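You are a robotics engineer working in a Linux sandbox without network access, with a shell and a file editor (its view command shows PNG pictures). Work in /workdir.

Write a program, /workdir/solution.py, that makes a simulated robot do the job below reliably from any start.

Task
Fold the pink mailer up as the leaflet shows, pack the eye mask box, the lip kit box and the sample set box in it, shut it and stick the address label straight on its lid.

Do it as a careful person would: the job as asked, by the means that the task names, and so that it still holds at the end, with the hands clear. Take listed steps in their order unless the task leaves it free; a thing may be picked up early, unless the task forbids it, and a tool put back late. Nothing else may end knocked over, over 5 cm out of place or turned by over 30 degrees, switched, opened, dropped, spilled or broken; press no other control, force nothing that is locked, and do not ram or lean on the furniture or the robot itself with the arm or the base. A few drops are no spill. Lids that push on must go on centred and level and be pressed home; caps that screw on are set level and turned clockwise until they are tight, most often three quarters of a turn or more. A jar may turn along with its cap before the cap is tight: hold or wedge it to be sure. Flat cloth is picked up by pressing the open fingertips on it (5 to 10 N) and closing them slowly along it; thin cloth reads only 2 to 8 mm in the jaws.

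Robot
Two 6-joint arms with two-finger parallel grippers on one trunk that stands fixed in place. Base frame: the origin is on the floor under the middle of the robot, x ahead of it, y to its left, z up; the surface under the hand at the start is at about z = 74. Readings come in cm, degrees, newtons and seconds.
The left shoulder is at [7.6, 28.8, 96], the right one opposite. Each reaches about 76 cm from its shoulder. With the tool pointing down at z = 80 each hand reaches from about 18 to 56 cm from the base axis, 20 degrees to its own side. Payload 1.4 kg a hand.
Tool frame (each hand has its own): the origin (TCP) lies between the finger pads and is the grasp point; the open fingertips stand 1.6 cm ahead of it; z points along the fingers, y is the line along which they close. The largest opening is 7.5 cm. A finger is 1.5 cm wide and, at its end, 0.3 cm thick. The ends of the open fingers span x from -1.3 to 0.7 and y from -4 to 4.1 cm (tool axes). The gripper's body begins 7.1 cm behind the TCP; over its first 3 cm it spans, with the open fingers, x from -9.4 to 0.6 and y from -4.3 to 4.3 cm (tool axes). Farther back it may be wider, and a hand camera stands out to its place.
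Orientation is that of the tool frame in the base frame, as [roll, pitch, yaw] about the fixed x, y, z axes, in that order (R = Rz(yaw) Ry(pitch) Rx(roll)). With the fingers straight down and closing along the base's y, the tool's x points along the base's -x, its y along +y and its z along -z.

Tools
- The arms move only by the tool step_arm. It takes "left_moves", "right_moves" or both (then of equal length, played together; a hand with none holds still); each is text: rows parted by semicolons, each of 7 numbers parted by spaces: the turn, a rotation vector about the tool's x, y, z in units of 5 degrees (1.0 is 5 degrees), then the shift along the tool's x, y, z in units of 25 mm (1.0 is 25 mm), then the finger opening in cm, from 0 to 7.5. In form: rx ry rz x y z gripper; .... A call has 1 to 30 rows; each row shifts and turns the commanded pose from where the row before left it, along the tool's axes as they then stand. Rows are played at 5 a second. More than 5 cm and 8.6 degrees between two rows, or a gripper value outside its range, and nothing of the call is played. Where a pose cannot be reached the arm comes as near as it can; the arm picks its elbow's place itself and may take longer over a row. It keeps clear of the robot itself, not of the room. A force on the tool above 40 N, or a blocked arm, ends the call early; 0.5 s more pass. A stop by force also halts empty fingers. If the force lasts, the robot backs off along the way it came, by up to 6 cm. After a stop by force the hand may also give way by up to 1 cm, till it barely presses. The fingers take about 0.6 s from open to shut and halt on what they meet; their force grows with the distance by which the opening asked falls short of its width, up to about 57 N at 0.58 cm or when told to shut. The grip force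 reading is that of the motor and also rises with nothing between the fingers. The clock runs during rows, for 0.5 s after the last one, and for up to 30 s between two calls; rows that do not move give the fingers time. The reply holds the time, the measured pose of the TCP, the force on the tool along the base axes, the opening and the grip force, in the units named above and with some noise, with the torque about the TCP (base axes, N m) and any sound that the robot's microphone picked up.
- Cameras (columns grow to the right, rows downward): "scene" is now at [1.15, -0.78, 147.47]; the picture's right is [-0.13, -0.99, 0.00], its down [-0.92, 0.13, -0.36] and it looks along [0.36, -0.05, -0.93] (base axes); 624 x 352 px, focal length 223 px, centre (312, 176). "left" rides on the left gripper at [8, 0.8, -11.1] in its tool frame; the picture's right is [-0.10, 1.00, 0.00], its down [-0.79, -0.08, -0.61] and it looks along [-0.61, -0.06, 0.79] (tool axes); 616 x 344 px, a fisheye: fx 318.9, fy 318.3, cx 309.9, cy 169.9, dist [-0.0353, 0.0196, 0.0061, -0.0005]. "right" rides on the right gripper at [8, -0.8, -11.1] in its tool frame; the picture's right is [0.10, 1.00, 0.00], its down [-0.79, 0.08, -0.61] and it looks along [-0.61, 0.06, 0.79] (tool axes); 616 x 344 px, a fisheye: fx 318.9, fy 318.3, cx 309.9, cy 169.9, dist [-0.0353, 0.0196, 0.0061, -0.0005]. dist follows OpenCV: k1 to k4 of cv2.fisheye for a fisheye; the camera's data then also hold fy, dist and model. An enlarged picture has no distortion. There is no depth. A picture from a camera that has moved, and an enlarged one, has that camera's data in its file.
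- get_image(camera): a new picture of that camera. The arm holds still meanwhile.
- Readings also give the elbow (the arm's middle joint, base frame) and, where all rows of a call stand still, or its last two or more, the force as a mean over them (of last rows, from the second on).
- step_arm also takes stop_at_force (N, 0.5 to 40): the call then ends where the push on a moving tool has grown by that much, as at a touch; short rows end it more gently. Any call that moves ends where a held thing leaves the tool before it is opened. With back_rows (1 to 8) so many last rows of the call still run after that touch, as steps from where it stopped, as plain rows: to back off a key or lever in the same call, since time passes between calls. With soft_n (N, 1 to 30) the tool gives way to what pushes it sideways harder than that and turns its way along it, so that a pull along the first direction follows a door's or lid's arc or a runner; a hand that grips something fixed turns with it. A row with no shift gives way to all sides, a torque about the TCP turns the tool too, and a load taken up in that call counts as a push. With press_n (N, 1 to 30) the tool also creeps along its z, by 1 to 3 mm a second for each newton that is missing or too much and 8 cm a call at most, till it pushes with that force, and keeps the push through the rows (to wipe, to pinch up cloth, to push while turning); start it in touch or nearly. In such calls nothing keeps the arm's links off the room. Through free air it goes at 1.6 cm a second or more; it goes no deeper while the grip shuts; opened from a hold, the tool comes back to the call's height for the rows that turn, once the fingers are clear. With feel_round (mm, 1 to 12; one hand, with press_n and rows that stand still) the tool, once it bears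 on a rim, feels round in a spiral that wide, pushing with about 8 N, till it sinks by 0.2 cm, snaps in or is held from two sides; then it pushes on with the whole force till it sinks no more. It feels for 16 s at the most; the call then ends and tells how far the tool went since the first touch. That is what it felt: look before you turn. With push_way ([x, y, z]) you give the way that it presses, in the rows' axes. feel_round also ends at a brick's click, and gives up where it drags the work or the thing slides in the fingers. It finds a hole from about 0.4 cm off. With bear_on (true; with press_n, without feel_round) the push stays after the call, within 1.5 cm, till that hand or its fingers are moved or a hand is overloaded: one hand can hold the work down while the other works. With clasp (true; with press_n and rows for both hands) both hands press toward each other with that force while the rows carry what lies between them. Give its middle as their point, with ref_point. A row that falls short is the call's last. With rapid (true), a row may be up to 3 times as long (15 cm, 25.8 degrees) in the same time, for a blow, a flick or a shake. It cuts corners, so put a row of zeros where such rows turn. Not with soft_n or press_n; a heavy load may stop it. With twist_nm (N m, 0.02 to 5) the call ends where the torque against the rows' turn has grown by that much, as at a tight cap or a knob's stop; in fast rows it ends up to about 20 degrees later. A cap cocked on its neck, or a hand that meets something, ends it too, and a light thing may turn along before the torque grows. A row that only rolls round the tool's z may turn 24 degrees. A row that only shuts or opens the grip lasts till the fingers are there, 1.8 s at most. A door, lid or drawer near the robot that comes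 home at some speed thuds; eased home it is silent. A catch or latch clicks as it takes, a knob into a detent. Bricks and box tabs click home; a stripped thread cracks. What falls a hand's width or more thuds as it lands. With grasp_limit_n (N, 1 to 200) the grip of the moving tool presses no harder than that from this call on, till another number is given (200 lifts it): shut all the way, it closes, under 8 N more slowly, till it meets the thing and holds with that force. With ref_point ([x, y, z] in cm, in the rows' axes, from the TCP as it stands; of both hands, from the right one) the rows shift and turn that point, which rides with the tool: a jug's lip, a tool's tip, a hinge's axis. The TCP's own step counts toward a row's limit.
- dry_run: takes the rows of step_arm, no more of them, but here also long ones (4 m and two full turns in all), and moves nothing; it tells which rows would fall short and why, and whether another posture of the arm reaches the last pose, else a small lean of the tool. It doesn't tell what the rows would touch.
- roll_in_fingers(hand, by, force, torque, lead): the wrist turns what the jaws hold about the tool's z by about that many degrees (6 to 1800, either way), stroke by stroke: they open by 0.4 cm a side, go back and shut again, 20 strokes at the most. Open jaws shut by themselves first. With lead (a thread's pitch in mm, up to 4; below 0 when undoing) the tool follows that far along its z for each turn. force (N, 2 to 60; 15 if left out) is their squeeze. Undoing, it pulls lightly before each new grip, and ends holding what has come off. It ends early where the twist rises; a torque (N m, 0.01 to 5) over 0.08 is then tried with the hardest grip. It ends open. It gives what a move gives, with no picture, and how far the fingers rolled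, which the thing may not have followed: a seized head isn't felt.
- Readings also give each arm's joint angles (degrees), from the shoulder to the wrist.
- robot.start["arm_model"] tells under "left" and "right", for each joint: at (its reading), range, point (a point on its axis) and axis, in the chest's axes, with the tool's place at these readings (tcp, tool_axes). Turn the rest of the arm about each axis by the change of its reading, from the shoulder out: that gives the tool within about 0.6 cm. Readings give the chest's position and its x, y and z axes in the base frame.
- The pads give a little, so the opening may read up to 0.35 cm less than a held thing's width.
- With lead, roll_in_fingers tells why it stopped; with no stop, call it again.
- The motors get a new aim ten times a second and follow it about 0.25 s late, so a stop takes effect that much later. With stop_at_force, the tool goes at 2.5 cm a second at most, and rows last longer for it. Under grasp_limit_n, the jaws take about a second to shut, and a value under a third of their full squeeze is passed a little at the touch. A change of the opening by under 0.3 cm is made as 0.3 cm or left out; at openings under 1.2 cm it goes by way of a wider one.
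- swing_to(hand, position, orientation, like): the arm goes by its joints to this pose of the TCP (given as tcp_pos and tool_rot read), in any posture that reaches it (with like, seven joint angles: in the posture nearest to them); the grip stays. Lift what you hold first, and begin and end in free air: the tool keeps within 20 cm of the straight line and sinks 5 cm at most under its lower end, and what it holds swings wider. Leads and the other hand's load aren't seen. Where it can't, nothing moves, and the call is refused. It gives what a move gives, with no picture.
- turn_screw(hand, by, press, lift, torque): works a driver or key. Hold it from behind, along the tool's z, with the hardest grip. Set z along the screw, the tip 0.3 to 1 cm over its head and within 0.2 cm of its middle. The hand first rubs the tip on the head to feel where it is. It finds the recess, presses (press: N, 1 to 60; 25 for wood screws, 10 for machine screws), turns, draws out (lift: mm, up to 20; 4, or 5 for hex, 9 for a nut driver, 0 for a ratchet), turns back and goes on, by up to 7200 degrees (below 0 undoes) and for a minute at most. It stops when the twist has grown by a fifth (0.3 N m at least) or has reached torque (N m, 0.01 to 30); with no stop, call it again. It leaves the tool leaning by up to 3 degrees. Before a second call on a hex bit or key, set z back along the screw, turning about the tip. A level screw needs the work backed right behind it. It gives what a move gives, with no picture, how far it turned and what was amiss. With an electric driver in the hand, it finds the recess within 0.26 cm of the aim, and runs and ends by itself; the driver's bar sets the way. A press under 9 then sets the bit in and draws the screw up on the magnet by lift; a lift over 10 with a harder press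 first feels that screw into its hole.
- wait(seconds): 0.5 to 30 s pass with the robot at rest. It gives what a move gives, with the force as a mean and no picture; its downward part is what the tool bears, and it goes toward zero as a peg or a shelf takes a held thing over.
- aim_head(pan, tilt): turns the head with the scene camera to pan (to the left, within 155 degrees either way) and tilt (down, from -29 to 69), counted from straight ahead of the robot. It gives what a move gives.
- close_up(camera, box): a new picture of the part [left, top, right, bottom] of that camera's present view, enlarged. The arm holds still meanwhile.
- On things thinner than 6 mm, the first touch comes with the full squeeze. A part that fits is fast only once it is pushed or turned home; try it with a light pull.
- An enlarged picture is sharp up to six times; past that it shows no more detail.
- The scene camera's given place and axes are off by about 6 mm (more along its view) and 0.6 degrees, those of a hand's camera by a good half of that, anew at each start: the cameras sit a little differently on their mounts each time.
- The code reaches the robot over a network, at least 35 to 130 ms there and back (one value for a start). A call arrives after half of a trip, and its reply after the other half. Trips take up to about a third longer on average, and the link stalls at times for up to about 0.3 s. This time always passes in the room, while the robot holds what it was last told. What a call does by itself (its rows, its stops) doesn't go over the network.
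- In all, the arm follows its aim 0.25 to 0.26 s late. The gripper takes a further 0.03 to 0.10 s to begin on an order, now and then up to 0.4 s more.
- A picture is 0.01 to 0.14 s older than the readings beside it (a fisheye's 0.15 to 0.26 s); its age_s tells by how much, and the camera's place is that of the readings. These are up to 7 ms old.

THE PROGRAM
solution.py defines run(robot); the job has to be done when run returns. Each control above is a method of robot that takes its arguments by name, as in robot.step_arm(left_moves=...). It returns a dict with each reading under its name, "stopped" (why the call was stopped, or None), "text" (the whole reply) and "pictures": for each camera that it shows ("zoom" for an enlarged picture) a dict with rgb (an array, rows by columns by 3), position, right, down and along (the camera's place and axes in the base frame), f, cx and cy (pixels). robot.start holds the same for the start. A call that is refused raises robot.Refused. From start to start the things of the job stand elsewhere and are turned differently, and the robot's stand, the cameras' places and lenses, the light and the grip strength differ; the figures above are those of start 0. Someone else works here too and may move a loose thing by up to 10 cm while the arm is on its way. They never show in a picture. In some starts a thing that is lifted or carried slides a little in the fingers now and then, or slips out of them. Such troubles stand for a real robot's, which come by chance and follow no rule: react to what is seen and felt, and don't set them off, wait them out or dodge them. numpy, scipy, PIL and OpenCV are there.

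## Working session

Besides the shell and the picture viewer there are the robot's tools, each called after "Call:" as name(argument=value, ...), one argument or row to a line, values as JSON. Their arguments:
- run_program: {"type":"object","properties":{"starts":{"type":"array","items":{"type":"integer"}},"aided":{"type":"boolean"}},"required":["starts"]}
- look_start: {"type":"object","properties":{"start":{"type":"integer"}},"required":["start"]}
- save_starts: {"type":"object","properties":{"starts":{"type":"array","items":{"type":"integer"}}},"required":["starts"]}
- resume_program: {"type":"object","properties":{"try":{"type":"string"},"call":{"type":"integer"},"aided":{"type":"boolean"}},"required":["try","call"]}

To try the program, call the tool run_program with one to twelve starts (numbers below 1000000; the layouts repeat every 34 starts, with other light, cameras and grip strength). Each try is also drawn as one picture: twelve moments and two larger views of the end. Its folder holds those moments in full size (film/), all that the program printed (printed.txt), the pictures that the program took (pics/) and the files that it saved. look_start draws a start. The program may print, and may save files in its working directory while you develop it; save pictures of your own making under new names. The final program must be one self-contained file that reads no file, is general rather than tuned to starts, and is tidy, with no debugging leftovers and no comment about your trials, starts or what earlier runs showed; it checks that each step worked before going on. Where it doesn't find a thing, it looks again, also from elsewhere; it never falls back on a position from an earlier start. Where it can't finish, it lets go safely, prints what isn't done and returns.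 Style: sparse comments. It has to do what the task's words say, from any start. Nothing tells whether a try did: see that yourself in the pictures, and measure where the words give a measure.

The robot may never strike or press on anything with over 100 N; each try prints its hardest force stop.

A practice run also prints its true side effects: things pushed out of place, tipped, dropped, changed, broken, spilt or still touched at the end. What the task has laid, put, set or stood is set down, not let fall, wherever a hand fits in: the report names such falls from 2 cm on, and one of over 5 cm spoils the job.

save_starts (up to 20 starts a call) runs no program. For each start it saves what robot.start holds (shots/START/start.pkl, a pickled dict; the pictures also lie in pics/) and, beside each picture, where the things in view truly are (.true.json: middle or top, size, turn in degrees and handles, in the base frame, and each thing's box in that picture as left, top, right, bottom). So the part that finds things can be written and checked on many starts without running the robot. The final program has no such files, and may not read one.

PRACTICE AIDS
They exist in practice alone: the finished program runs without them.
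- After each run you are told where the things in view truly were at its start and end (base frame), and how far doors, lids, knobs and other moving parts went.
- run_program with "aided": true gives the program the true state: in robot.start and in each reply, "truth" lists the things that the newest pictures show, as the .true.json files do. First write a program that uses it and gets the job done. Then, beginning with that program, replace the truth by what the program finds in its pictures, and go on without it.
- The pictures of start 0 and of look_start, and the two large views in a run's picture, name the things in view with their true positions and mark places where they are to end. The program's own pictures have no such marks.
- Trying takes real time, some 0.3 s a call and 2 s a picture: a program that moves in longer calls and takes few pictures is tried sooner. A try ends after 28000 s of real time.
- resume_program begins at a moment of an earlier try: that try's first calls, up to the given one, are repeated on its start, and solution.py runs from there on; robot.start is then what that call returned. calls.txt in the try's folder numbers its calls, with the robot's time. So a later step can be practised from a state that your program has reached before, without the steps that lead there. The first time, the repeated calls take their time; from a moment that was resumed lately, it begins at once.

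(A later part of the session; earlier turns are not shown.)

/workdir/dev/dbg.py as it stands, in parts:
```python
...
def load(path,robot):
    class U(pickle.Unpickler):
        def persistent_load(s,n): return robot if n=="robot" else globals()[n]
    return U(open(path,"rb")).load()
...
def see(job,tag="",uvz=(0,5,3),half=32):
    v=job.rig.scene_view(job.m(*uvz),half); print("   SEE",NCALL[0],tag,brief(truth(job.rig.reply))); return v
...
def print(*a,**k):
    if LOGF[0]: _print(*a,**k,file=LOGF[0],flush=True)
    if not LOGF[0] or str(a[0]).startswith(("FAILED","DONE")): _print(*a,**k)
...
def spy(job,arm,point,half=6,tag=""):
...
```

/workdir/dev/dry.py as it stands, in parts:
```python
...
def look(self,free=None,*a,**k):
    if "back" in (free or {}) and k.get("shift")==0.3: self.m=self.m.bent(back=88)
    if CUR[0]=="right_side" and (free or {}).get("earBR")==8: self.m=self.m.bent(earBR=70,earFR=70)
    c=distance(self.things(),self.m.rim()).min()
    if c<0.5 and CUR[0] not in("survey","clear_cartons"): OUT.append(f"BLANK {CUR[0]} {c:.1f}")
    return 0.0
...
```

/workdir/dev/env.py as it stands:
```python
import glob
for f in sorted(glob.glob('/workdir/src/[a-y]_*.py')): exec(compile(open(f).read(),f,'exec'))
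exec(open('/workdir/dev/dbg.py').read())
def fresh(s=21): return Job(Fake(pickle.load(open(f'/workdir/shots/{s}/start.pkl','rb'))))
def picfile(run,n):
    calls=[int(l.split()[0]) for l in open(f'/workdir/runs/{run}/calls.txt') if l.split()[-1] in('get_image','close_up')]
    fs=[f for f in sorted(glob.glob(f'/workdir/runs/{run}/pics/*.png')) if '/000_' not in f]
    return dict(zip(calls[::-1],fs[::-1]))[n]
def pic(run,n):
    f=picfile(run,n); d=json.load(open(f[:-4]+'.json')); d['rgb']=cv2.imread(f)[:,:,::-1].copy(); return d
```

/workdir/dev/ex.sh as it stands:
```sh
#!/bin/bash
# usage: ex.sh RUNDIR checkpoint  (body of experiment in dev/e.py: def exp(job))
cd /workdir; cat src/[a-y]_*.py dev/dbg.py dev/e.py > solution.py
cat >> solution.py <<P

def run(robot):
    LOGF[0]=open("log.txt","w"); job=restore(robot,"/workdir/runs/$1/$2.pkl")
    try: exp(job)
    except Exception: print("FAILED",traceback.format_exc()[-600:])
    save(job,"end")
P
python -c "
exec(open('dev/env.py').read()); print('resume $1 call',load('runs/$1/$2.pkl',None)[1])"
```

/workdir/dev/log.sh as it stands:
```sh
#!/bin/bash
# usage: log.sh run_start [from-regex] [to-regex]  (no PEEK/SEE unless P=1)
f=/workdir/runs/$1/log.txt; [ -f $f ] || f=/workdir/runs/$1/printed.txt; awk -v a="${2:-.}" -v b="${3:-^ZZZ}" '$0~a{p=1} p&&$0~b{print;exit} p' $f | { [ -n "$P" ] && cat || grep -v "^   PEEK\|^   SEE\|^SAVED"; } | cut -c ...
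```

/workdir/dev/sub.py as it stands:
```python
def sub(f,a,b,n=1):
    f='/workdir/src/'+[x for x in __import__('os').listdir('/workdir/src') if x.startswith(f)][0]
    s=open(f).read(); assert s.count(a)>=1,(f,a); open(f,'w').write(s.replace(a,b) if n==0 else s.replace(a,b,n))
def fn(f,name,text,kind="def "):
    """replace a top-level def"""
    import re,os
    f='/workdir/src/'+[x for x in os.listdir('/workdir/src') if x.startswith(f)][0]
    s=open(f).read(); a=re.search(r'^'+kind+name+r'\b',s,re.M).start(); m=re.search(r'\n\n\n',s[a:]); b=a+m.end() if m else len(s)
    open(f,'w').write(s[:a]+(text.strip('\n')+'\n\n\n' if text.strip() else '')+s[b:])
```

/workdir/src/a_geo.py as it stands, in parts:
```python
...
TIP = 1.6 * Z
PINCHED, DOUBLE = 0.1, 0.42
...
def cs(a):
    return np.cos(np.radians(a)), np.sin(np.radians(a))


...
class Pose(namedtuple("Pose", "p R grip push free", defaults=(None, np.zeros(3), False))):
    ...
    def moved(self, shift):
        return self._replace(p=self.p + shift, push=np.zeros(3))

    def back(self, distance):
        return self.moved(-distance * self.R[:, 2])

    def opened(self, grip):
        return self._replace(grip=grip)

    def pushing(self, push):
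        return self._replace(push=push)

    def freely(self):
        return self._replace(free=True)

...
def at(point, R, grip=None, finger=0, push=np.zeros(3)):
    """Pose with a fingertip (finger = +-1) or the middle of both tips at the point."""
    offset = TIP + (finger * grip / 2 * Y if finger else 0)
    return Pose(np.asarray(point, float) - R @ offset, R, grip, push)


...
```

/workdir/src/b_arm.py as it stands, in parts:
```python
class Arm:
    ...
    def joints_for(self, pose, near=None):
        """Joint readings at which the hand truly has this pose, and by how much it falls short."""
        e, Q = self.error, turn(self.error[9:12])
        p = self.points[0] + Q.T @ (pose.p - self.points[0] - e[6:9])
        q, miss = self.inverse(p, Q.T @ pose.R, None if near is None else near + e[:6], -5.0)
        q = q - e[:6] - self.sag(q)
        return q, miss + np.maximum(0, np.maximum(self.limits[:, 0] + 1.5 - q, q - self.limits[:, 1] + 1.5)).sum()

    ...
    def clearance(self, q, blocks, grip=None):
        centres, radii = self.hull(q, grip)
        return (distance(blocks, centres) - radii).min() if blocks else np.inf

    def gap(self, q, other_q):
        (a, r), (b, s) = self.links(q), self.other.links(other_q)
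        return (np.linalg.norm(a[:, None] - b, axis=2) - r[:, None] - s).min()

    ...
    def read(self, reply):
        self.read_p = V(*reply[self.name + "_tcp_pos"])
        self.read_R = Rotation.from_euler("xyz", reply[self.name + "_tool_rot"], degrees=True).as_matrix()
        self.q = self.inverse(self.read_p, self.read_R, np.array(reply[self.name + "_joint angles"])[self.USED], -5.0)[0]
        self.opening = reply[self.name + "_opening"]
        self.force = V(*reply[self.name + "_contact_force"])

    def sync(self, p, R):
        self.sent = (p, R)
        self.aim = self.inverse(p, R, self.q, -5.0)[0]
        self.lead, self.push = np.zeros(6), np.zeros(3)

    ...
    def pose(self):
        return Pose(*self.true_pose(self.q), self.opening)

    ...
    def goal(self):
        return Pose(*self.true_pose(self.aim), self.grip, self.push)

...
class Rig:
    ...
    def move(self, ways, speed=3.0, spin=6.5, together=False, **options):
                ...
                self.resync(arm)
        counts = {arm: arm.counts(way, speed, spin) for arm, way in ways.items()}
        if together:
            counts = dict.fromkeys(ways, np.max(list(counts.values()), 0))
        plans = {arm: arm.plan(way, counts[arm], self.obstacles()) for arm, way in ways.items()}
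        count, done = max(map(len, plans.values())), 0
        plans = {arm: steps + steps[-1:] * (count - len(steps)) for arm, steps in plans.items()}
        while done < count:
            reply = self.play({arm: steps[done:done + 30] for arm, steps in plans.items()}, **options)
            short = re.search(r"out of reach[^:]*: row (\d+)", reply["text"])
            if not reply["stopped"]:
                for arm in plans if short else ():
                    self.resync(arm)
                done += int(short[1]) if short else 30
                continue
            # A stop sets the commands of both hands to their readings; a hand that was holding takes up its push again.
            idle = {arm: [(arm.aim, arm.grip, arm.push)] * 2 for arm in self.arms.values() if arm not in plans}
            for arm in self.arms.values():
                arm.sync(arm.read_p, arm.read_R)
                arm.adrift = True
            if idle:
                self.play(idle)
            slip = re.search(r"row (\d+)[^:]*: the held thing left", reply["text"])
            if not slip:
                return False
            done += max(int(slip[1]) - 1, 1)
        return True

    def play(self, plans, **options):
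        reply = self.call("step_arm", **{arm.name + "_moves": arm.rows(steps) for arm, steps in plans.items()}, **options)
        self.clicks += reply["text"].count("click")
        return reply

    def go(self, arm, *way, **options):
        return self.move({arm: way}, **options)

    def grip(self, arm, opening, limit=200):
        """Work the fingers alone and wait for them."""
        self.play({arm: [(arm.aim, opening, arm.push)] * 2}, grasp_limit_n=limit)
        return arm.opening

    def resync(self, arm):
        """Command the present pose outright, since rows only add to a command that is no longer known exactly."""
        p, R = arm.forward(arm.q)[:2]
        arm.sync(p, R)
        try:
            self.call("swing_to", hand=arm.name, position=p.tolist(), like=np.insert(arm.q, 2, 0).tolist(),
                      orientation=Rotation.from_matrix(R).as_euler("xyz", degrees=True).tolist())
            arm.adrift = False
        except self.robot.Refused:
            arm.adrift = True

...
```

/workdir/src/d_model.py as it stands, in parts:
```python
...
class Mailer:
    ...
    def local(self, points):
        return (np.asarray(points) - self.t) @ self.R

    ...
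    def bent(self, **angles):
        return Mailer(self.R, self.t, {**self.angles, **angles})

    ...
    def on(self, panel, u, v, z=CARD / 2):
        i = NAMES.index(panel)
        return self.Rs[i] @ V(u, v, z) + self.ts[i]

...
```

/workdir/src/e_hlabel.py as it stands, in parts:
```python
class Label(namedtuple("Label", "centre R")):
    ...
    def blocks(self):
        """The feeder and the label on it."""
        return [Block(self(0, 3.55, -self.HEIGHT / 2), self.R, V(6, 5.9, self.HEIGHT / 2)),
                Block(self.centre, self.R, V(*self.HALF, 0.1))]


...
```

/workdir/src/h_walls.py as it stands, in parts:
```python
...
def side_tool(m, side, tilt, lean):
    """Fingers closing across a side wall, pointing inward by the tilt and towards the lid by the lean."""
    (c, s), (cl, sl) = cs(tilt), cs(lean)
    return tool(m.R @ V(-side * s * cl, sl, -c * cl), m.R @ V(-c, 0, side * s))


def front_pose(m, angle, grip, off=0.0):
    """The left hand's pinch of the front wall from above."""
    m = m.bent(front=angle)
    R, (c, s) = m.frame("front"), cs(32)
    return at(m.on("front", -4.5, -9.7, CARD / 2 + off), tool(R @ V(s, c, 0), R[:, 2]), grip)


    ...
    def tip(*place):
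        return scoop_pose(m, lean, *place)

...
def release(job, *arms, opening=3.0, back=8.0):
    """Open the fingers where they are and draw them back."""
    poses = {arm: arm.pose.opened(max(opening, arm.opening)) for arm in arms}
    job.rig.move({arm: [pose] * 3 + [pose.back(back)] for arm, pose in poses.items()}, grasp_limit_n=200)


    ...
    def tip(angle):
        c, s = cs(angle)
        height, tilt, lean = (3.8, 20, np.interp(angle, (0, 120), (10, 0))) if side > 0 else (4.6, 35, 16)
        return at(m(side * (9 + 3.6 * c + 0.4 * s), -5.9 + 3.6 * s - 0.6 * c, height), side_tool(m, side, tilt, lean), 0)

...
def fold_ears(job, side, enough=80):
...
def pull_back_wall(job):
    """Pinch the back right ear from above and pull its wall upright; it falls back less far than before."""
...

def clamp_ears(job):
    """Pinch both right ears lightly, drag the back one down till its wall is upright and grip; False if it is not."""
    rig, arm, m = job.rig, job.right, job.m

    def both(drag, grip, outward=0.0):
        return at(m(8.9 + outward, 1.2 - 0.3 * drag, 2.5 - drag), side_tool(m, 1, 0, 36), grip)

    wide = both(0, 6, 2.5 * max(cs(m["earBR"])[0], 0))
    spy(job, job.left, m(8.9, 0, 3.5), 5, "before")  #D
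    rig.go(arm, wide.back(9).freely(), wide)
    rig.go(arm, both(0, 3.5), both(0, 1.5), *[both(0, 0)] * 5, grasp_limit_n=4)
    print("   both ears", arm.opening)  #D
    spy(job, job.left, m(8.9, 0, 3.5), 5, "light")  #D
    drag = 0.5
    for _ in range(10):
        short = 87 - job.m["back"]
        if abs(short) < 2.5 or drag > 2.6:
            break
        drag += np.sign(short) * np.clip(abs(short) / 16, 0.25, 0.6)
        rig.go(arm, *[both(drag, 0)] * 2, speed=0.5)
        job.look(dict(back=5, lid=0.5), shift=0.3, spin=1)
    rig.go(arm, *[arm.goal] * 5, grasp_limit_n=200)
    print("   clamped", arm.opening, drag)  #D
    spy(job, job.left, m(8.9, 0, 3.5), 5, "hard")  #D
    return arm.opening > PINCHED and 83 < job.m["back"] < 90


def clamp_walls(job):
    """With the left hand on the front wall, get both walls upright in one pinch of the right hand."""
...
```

```bash
cd /workdir && cp -r src dev/src_090 && python - <<'E'
exec(open('dev/sub.py').read())
sub('b_','''            reply = self.play({arm: steps[done:done + 30] for arm, steps in plans.items()}, **options)
''','''            idle = {arm: [(arm.aim, arm.grip, arm.push)] * 2 for arm in self.arms.values() if arm not in plans}
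            reply = self.play({arm: steps[done:done + 30] for arm, steps in plans.items()}, **options)
''')
sub('b_','''            # A stop sets the commands of both hands to their readings; a hand that was holding takes up its push again.
            idle = {arm: [(arm.aim, arm.grip, arm.push)] * 2 for arm in self.arms.values() if arm not in plans}
            for arm in self.arms.values():
                arm.sync(arm.read_p, arm.read_R)
                arm.adrift = True
            if idle:
''','''            if idle:
''')
sub('b_','''        self.clicks += reply["text"].count("click")
        return reply
''','''        self.clicks += reply["text"].count("click")
        # A stop sets the commands of both hands to their readings.
        for arm in self.arms.values() if reply["stopped"] else ():
            arm.sync(arm.read_p, arm.read_R)
            arm.adrift = True
        return reply
''')
sub('b_','''        self.opening = reply[self.name + "_opening"]
''','''        self.opening, self.squeeze = reply[self.name + "_opening"], reply[self.name + "_gripper_force"]
''')
sub('b_','''    def resync(self, arm):''','''    def settle(self, arm, pose):
        """Go to a pose in free air and take out what the joints' friction leaves of the way."""
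        self.go(arm, pose)
        for _ in range(2):
            miss = pose.p + pose.R @ TIP - arm.tip()
            if np.linalg.norm(miss) > 0.15:
                self.go(arm, arm.goal.moved(0.6 * miss))

    def resync(self, arm):''')
fn('h_','clamp_ears','''
def clamp_ears(job, overlap):
    """Pinch both right ears lightly, drag the back one down till its wall is upright and grip; False if it is not."""
    rig, arm, m = job.rig, job.right, job.m

    def both(wall, grip):
        """Only the last centimetre of the fingers grips, so their tips have to be in the gap between the ears."""
        point = m.bent(back=wall, earBR=90).on("earBR", 14.42 - overlap, 7.2)
        return at(point, side_tool(m, 1, 0, 22 + 0.4 * (wall - 77)), grip)

    wall = m["back"]
    wide = both(wall, 6).moved(2.5 * max(cs(m["earBR"])[0], 0) * m.R[:, 0])
    rig.go(arm, wide.back(9).freely(), wide)
    rig.settle(arm, both(wall, 1.5))
    start = arm.goal
    for _ in range(6):
        rig.go(arm, *[start.opened(0)] * 6, grasp_limit_n=1)
        print("   both ears", arm.opening, arm.squeeze)  #D
        if arm.squeeze < 9:
            break
        rig.grip(arm, 1.5, 4)
    spy(job, job.left, m(8.9, 0, 3.5), 5, "light")  #D
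    for _ in range(9):
        short = 87 - job.m["back"]
        if abs(short) < 2.5 or wall > 106:
            break
        wall += np.sign(short) * np.clip(0.7 * abs(short) + 3 * (wall == m["back"]), 3, 9)
        rig.go(arm, *[both(wall, 0).moved(start.p - both(m["back"], 0).p)] * 2, speed=0.5)
        job.look(dict(back=5, lid=0.5), shift=0.3, spin=1)
    print("   dragged", arm.opening, arm.squeeze, wall)  #D
    rig.go(arm, *[arm.goal] * 5, grasp_limit_n=200)
    print("   clamped", arm.opening)  #D
    spy(job, job.left, m(8.9, 0, 3.5), 5, "hard")  #D
    return arm.opening > PINCHED and 83 < job.m["back"] < 90
''')
E
cat > dev/e.py <<'E'
def exp(job):
    rig,arm,left=job.rig,job.right,job.left
    fold_ears(job,1,66)
    for overlap in (0.3,0.05,-0.2,-0.45,-0.7):
        if job.m["back"]<72: pull_back_wall(job)
        print("=== overlap",overlap)
        ok=clamp_ears(job,overlap); print("ok",ok)
        if ok:
            m=job.m; hold=left.goal
            rig.go(left,*[front_pose(m,88,1.5)]*3); see(job,"loose")
            rig.go(left,front_pose(m,88,1.5,-0.8).pushing(-3*m.R[:,1]),front_pose(m,88,1.5,-0.8).pushing(-3*m.R[:,1])); see(job,"tug3")
            rig.go(left,front_pose(m,88,1.5,-0.8).pushing(-6*m.R[:,1]),front_pose(m,88,1.5,-0.8).pushing(-6*m.R[:,1])); see(job,"tug6")
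            rig.go(left,front_pose(m,85,1.5)); rig.grip(arm,1.5)
            rig.go(left,front_pose(m,85,1.5),*[front_pose(m,91,0)]*4,front_pose(m,91,0).pushing(-3*Z))
        release(job,arm,back=9)
        job.m=job.m.bent(back=min(job.m["back"],77)); job.look(dict(front=2,back=6,earBR=8,earFR=6))
E
dev/ex.sh 091_start12 raise_front_wall; python - <<'E'
exec(open('/workdir/dev/env.py').read())
job,n=load('runs/091_start12/clamp_walls.pkl',None); m=job.m.bent(earBR=90,wingR=3)
for wall,cmd in ((77,77),(87,87),(87,95),(89,95)):
    p=m.bent(back=wall).on("earBR",14.42+0.2,7.2); pose=at(p,side_tool(m,1,0,22+0.4*(cmd-77)),0)
    q=job.right.joints_for(pose)[0]
    print(wall,m.local(p),q.round(),job.right.clearance(q,m.bent(back=wall).blocks("lid","wingR","tuck")),job.right.gap(q,job.left.aim))
E
```

```text
resume 091_start12 call 84
77 [8.98 0.7  2.69] [ 33.  36. 105.  21. 103.  40.] 3.1813448332344967 40.209729470530924
87 [8.98 0.34 1.74] [ 35.  35. 110.  13. 106.  41.] 1.841761643301088 39.74000705806721
87 [8.98 0.34 1.74] [ 36.  34. 113.   9. 108.  41.] 2.5555429621020957 39.423508920406775
89 [8.98 0.28 1.55] [ 36.  34. 113.   9. 108.  41.] 2.109187988799186 39.42624493092971
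```

Call:
resume_program(
  try="091_start12",
  call=84,
  aided=true,
)

```text
start 12: the program ran to its end; ended at 380 s after 177 calls; force stops 0; side effects: parcel front is still touched; picture: runs/093_start12/film.png
truly, at the start (base frame, cm): pink mailer middle [38.6, 5.5, 74.1], turned -127.0 degrees; eye mask box middle [31.8, -35.0, 74.8], turned -57.0 degrees; pink mailer inside top [38.9, 5.2, 74.3], turned -127.0 degrees; lip kit box middle [45.5, -26.2, 74.8], turned 126.0 degrees; sample set box middle [32.3, -23.3, 74.8], turned -89.0 degrees; address label middle [23.9, 45.1, 81.5], turned -78.0 degrees; pink mailer front wall middle [31.4, 10.9, 74.1], turned to 0.0 degrees (shut 90.0, open 0.0); pink mailer right front ear middle [24.5, 1.5, 74.1], turned to -0.0 degrees (shut 90.0, open 0.0); pink mailer right outer wall middle [31.1, -4.5, 74.1], turned to -0.0 degrees (shut 90.0, open 0.0); pink mailer left front ear middle [38.5, 20.1, 74.1], turned to -0.0 degrees (shut 90.0, open 0.0); pink mailer left outer wall middle [46.1, 15.5, 74.1], turned to -0.0 degrees (shut 90.0, open 0.0); pink mailer back wall middle [45.8, 0.0, 74.1], turned to -0.0 degrees (shut 90.0, open 0.0); pink mailer right wall top middle [29.0, -7.3, 74.1], turned to 0.0 degrees (shut 90.0, open 0.0); pink mailer left wall top middle [48.2, 18.2, 74.1], turned to 0.0 degrees (shut 90.0, open 0.0); pink mailer right back ear middle [38.7, -9.2, 74.1], turned to 0.0 degrees (shut 90.0, open 0.0); pink mailer right inner wall middle [26.9, -10.0, 74.1], turned to 0.0 degrees (shut 90.0, open 0.0)
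truly, at the end (base frame, cm): pink mailer middle [45.5, 1.7, 74.4], turned -97.0 degrees; eye mask box middle [31.8, -35.0, 74.8], turned -57.0 degrees; pink mailer inside top [45.9, 1.6, 74.5], turned -97.0 degrees; lip kit box middle [42.5, -31.1, 74.8], turned 173.0 degrees; sample set box middle [52.7, -31.8, 74.8], turned 0.0 degrees; address label middle [23.9, 45.1, 81.5], turned -78.0 degrees; pink mailer front wall middle [39.6, 2.3, 77.7], turned to 87.7 degrees (shut 90.0, open 0.0); pink mailer left front ear middle [41.0, 13.9, 77.7], turned to 1.2 degrees (shut 90.0, open 0.0); pink mailer right front ear middle [41.2, -6.9, 77.6], turned to 88.8 degrees (shut 90.0, open 0.0); pink mailer left outer wall middle [46.9, 14.1, 74.5], turned to 0.3 degrees (shut 90.0, open 0.0); pink mailer right back ear middle [48.6, -7.8, 77.8], turned to 88.3 degrees (shut 90.0, open 0.0); pink mailer right outer wall middle [44.0, -10.7, 74.4], turned to 0.5 degrees (shut 90.0, open 0.0); pink mailer left wall top middle [47.3, 17.6, 74.5], turned to 0.9 degrees (shut 90.0, open 0.0); pink mailer right wall top middle [43.6, -14.2, 74.4], turned to 0.2 degrees (shut 90.0, open 0.0); pink mailer back wall middle [52.2, 0.9, 77.2], turned to 75.6 degrees (shut 90.0, open 0.0); pink mailer left back ear middle [53.5, 12.4, 77.1], turned to 0.2 degrees (shut 90.0, open 0.0)
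truly, parts that move: pink mailer front wall turns from 90 (shut) to 0 (open) degrees: 0 at the start, 0 to 89.4 on the way, 87.7 at the end; pink mailer right front ear turns from 90 (shut) to 0 (open) degrees: -0 at the start, -0 to 172 on the way, 88.8 at the end; pink mailer right outer wall turns from 90 (shut) to 0 (open) degrees: -0 at the start, -0 to 1.1 on the way, 0.5 at the end; pink mailer left front ear turns from 90 (shut) to 0 (open) degrees: -0 at the start, -0 to 1.3 on the way, 1.2 at the end; pink mailer left outer wall turns from 90 (shut) to 0 (open) degrees: -0 at the start, -0.1 to 0.4 on the way, 0.3 at the end; pink mailer back wall turns from 90 (shut) to 0 (open) degrees: -0 at the start, -0 to 87.7 on the way, 75.6 at the end; pink mailer right wall top turns from 90 (shut) to 0 (open) degrees: 0 at the start, 0 to 0.2 on the way, 0.2 at the end; pink mailer left wall top turns from 90 (shut) to 0 (open) degrees: 0 at the start, 0 to 1.2 on the way, 0.9 at the end
```

```bash
cd /workdir && cat > dev/lg.sh <<'E'
#!/bin/bash
# compact log: lg.sh run [from] [to]
P=1 W=400 /workdir/dev/log.sh "$@" | sed -E 's/ moved \[[^]]*\] -?[0-9]+ share [0-9./]+//; s/ lid=-?[0-9]+\/-?[0-9]+//; s/wing[LR]=-[0-9.]+ ?//g; s/z0.[01] tilt0//; s/ +/ /g; s/; the commanded pose.*//' | grep -v "^SAVED" | cut -c1-${W:-170}
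E
chmod +x dev/lg.sh; dev/lg.sh 093_start12 "=== overlap" | sed -E 's/M=\([^)]*\) //; s/\([0-9.,-]+\) err \[[^]]*\] -?[0-9]+//'
```

```text
=== overlap 0.3
 both ears 0.28 4.9
 SPY 109 light tip [8.99 1.13 2.42] goal [8.98 1.04 2.54] open 0.28 back=77.4 earBR=90.2 earFR=95.9 front=87.1
 LOOK 111  back=78/78 lid=0 | 
 LOOK 113  back=77/77 lid=0 | 
 LOOK 115  back=78/79 lid=0 | earBR=104.1 earFR=109.3
 LOOK 117  back=81/81 lid=0 | earBR=110.4 earFR=115.8
 LOOK 119  back=82/82 | earBR=113.8 earFR=119.5
 dragged 0.96 4.6 110.34750713713025
 clamped 0.64
 SPY 122 hard tip [7.46 2.05 1.98] goal [ 9.08 0.54 -0.44] open 0.64 back=79.1 earBR=107.4 earFR=115.1 front=86.7
ok False
 LOOK 124  front=90/88 back=78/78 earBR=91/89 earFR=102/96 | 
=== overlap 0.05
 both ears 0.26 17.4
 both ears 0.24 19.4
 both ears 0.24 22.6
 both ears 0.24 23.7
 both ears 0.22 23.8
 both ears 0.22 25.1
 SPY 141 light tip [8.97 0.83 2.48] goal [8.84 0.95 2.62] open 1.52 back=77.5 earBR=88.9 earFR=91.2 front=88.0
 LOOK 143  back=78/78 lid=0 | earFR=90.0
 LOOK 145  back=78/78 lid=0 | earFR=91.6
 LOOK 147  back=84/84 lid=0 | earFR=91.3
 LOOK 149  back=84/84 lid=0 | earFR=91.4
 LOOK 151  back=84/84 lid=0 | earFR=91.3
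 LOOK 153  back=84/84 lid=0 | earFR=91.4
 dragged 0.3 7.1 108.72912095381686
 clamped 0.24
 SPY 156 hard tip [8.99 0.54 0.78] goal [ 8.89 0.43 -0.31] open 0.24 back=84 earBR=92 earFR=91.7 front=89.1
ok True
 SEE 158 loose back=84 earBR=91.8 earFR=91.7 front=89.1
 SEE 160 tug3 back=83.8 earBR=91.2 earFR=92 front=88.9
 SEE 162 tug6 back=83.8 earBR=91.2 earFR=92 front=88.9
 LOOK 167  z0.2 tilt1 front=90/89 back=77/77 earBR=101/89 earFR=102/92 | 
=== overlap -0.2
 both ears 0.24 23.3
 both ears 0.24 23.6
 both ears 0.24 23.0
 both ears 0.24 23.3
 both ears 0.24 23.5
 both ears 0.28 4.7
 SPY 184 light tip [9.15 0.59 2.47] goal [9.07 0.51 2.79] open 0.28 back=77.1 earBR=89 earFR=89.1 front=89.2
 LOOK 186  z0.1 tilt1 back=77/77 lid=0 | earBR=90.3 earFR=90.3
 LOOK 188  z0.1 tilt1 back=82/82 lid=0 | earBR=90.4 earFR=90.4
 LOOK 190  z0.1 tilt1 back=85/85 lid=0 | earBR=90.5 earFR=90.4
 dragged 0.28 3.6 96.82074786107972
 clamped 0.22
 SPY 193 hard tip [9. 0.33 1.65] goal [ 9.2 -0.01 0.91] open 0.22 back=84.9 earBR=90.5 earFR=90.5 front=89.4
ok True
 SEE 195 loose back=84.9 earBR=90.5 earFR=90.4 front=89.4
 SEE 197 tug3 back=84.9 earBR=91.5 earFR=92.2 front=89.4
 SEE 199 tug6 back=84.9 earBR=91.8 earFR=92.7 front=89.4
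 LOOK 204  z0.3 tilt2 front=90/87 back=73/74 earBR=97/89 earFR=103/94 | 
=== overlap -0.45
 both ears 0.28 5.1
 SPY 211 light tip [9.22 0.27 2.76] goal [9.05 0.48 3.19] open 0.28 back=74.1 earBR=88.4 earFR=88.3 front=87.4
 LOOK 213  z0.3 tilt2 back=73/74 lid=-0 | earBR=90.7 earFR=90.7
 LOOK 215  z0.3 tilt1 back=82/83 lid=-0 | earBR=90.8 earFR=90.7
 LOOK 217  z0.2 tilt1 back=84/84 lid=-0 | earBR=90.8 earFR=90.7
 LOOK 219  z0.2 tilt1 back=87/87 lid=-0 | earBR=90.1 earFR=90.0
 dragged 0.28 3.7 97.36905377113054
 clamped 0.22
 SPY 222 hard tip [8.88 0.03 1.36] goal [ 9.24 -0.19 0.78] open 0.22 back=86.7 earBR=90.1 earFR=90.1 front=89.3
ok True
 SEE 224 loose back=86.7 earBR=90.1 earFR=90.1 front=89.3
 SEE 226 tug3 back=86.6 earBR=88.8 earFR=89.4 front=89.2
 SEE 228 tug6 back=86.5 earBR=88.1 earFR=89.1 front=89.1
 LOOK 233  z0.4 tilt3 front=90/86 back=74/75 earBR=93/89 earFR=98/89 | 
=== overlap -0.7
 both ears 0.24 21.7
 both ears 0.24 24.2
 both ears 0.28 4.9
 SPY 243 light tip [8.88 0.21 2.96] goal [8.94 0.28 3.03] open 0.28 back=75.4 earBR=92.1 earFR=91.9 front=86.5
 LOOK 245  z0.4 tilt2 back=75/76 lid=-0 | earFR=93.7
 LOOK 247  z0.4 tilt2 back=87/88 lid=-0 | earFR=91.2
 dragged 0.3 3.9 91.37398676846655
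 clamped 0.22
 SPY 250 hard tip [ 8.82 -0.17 1.75] goal [ 9.06 -0.28 1.23] open 0.22 back=87.7 earBR=91.4 earFR=91.4 front=87.9
ok True
 SEE 252 loose back=87.7 earBR=91.2 earFR=91.1 front=87.9
 SEE 254 tug3 back=87.6 earBR=89.7 earFR=90.2 front=87.7
 SEE 256 tug6 back=87.5 earBR=88.4 earFR=89.5 front=87.6
 LOOK 261  z0.3 tilt2 front=90/88 back=75/76 earBR=85/88 earFR=88/89 | 
```

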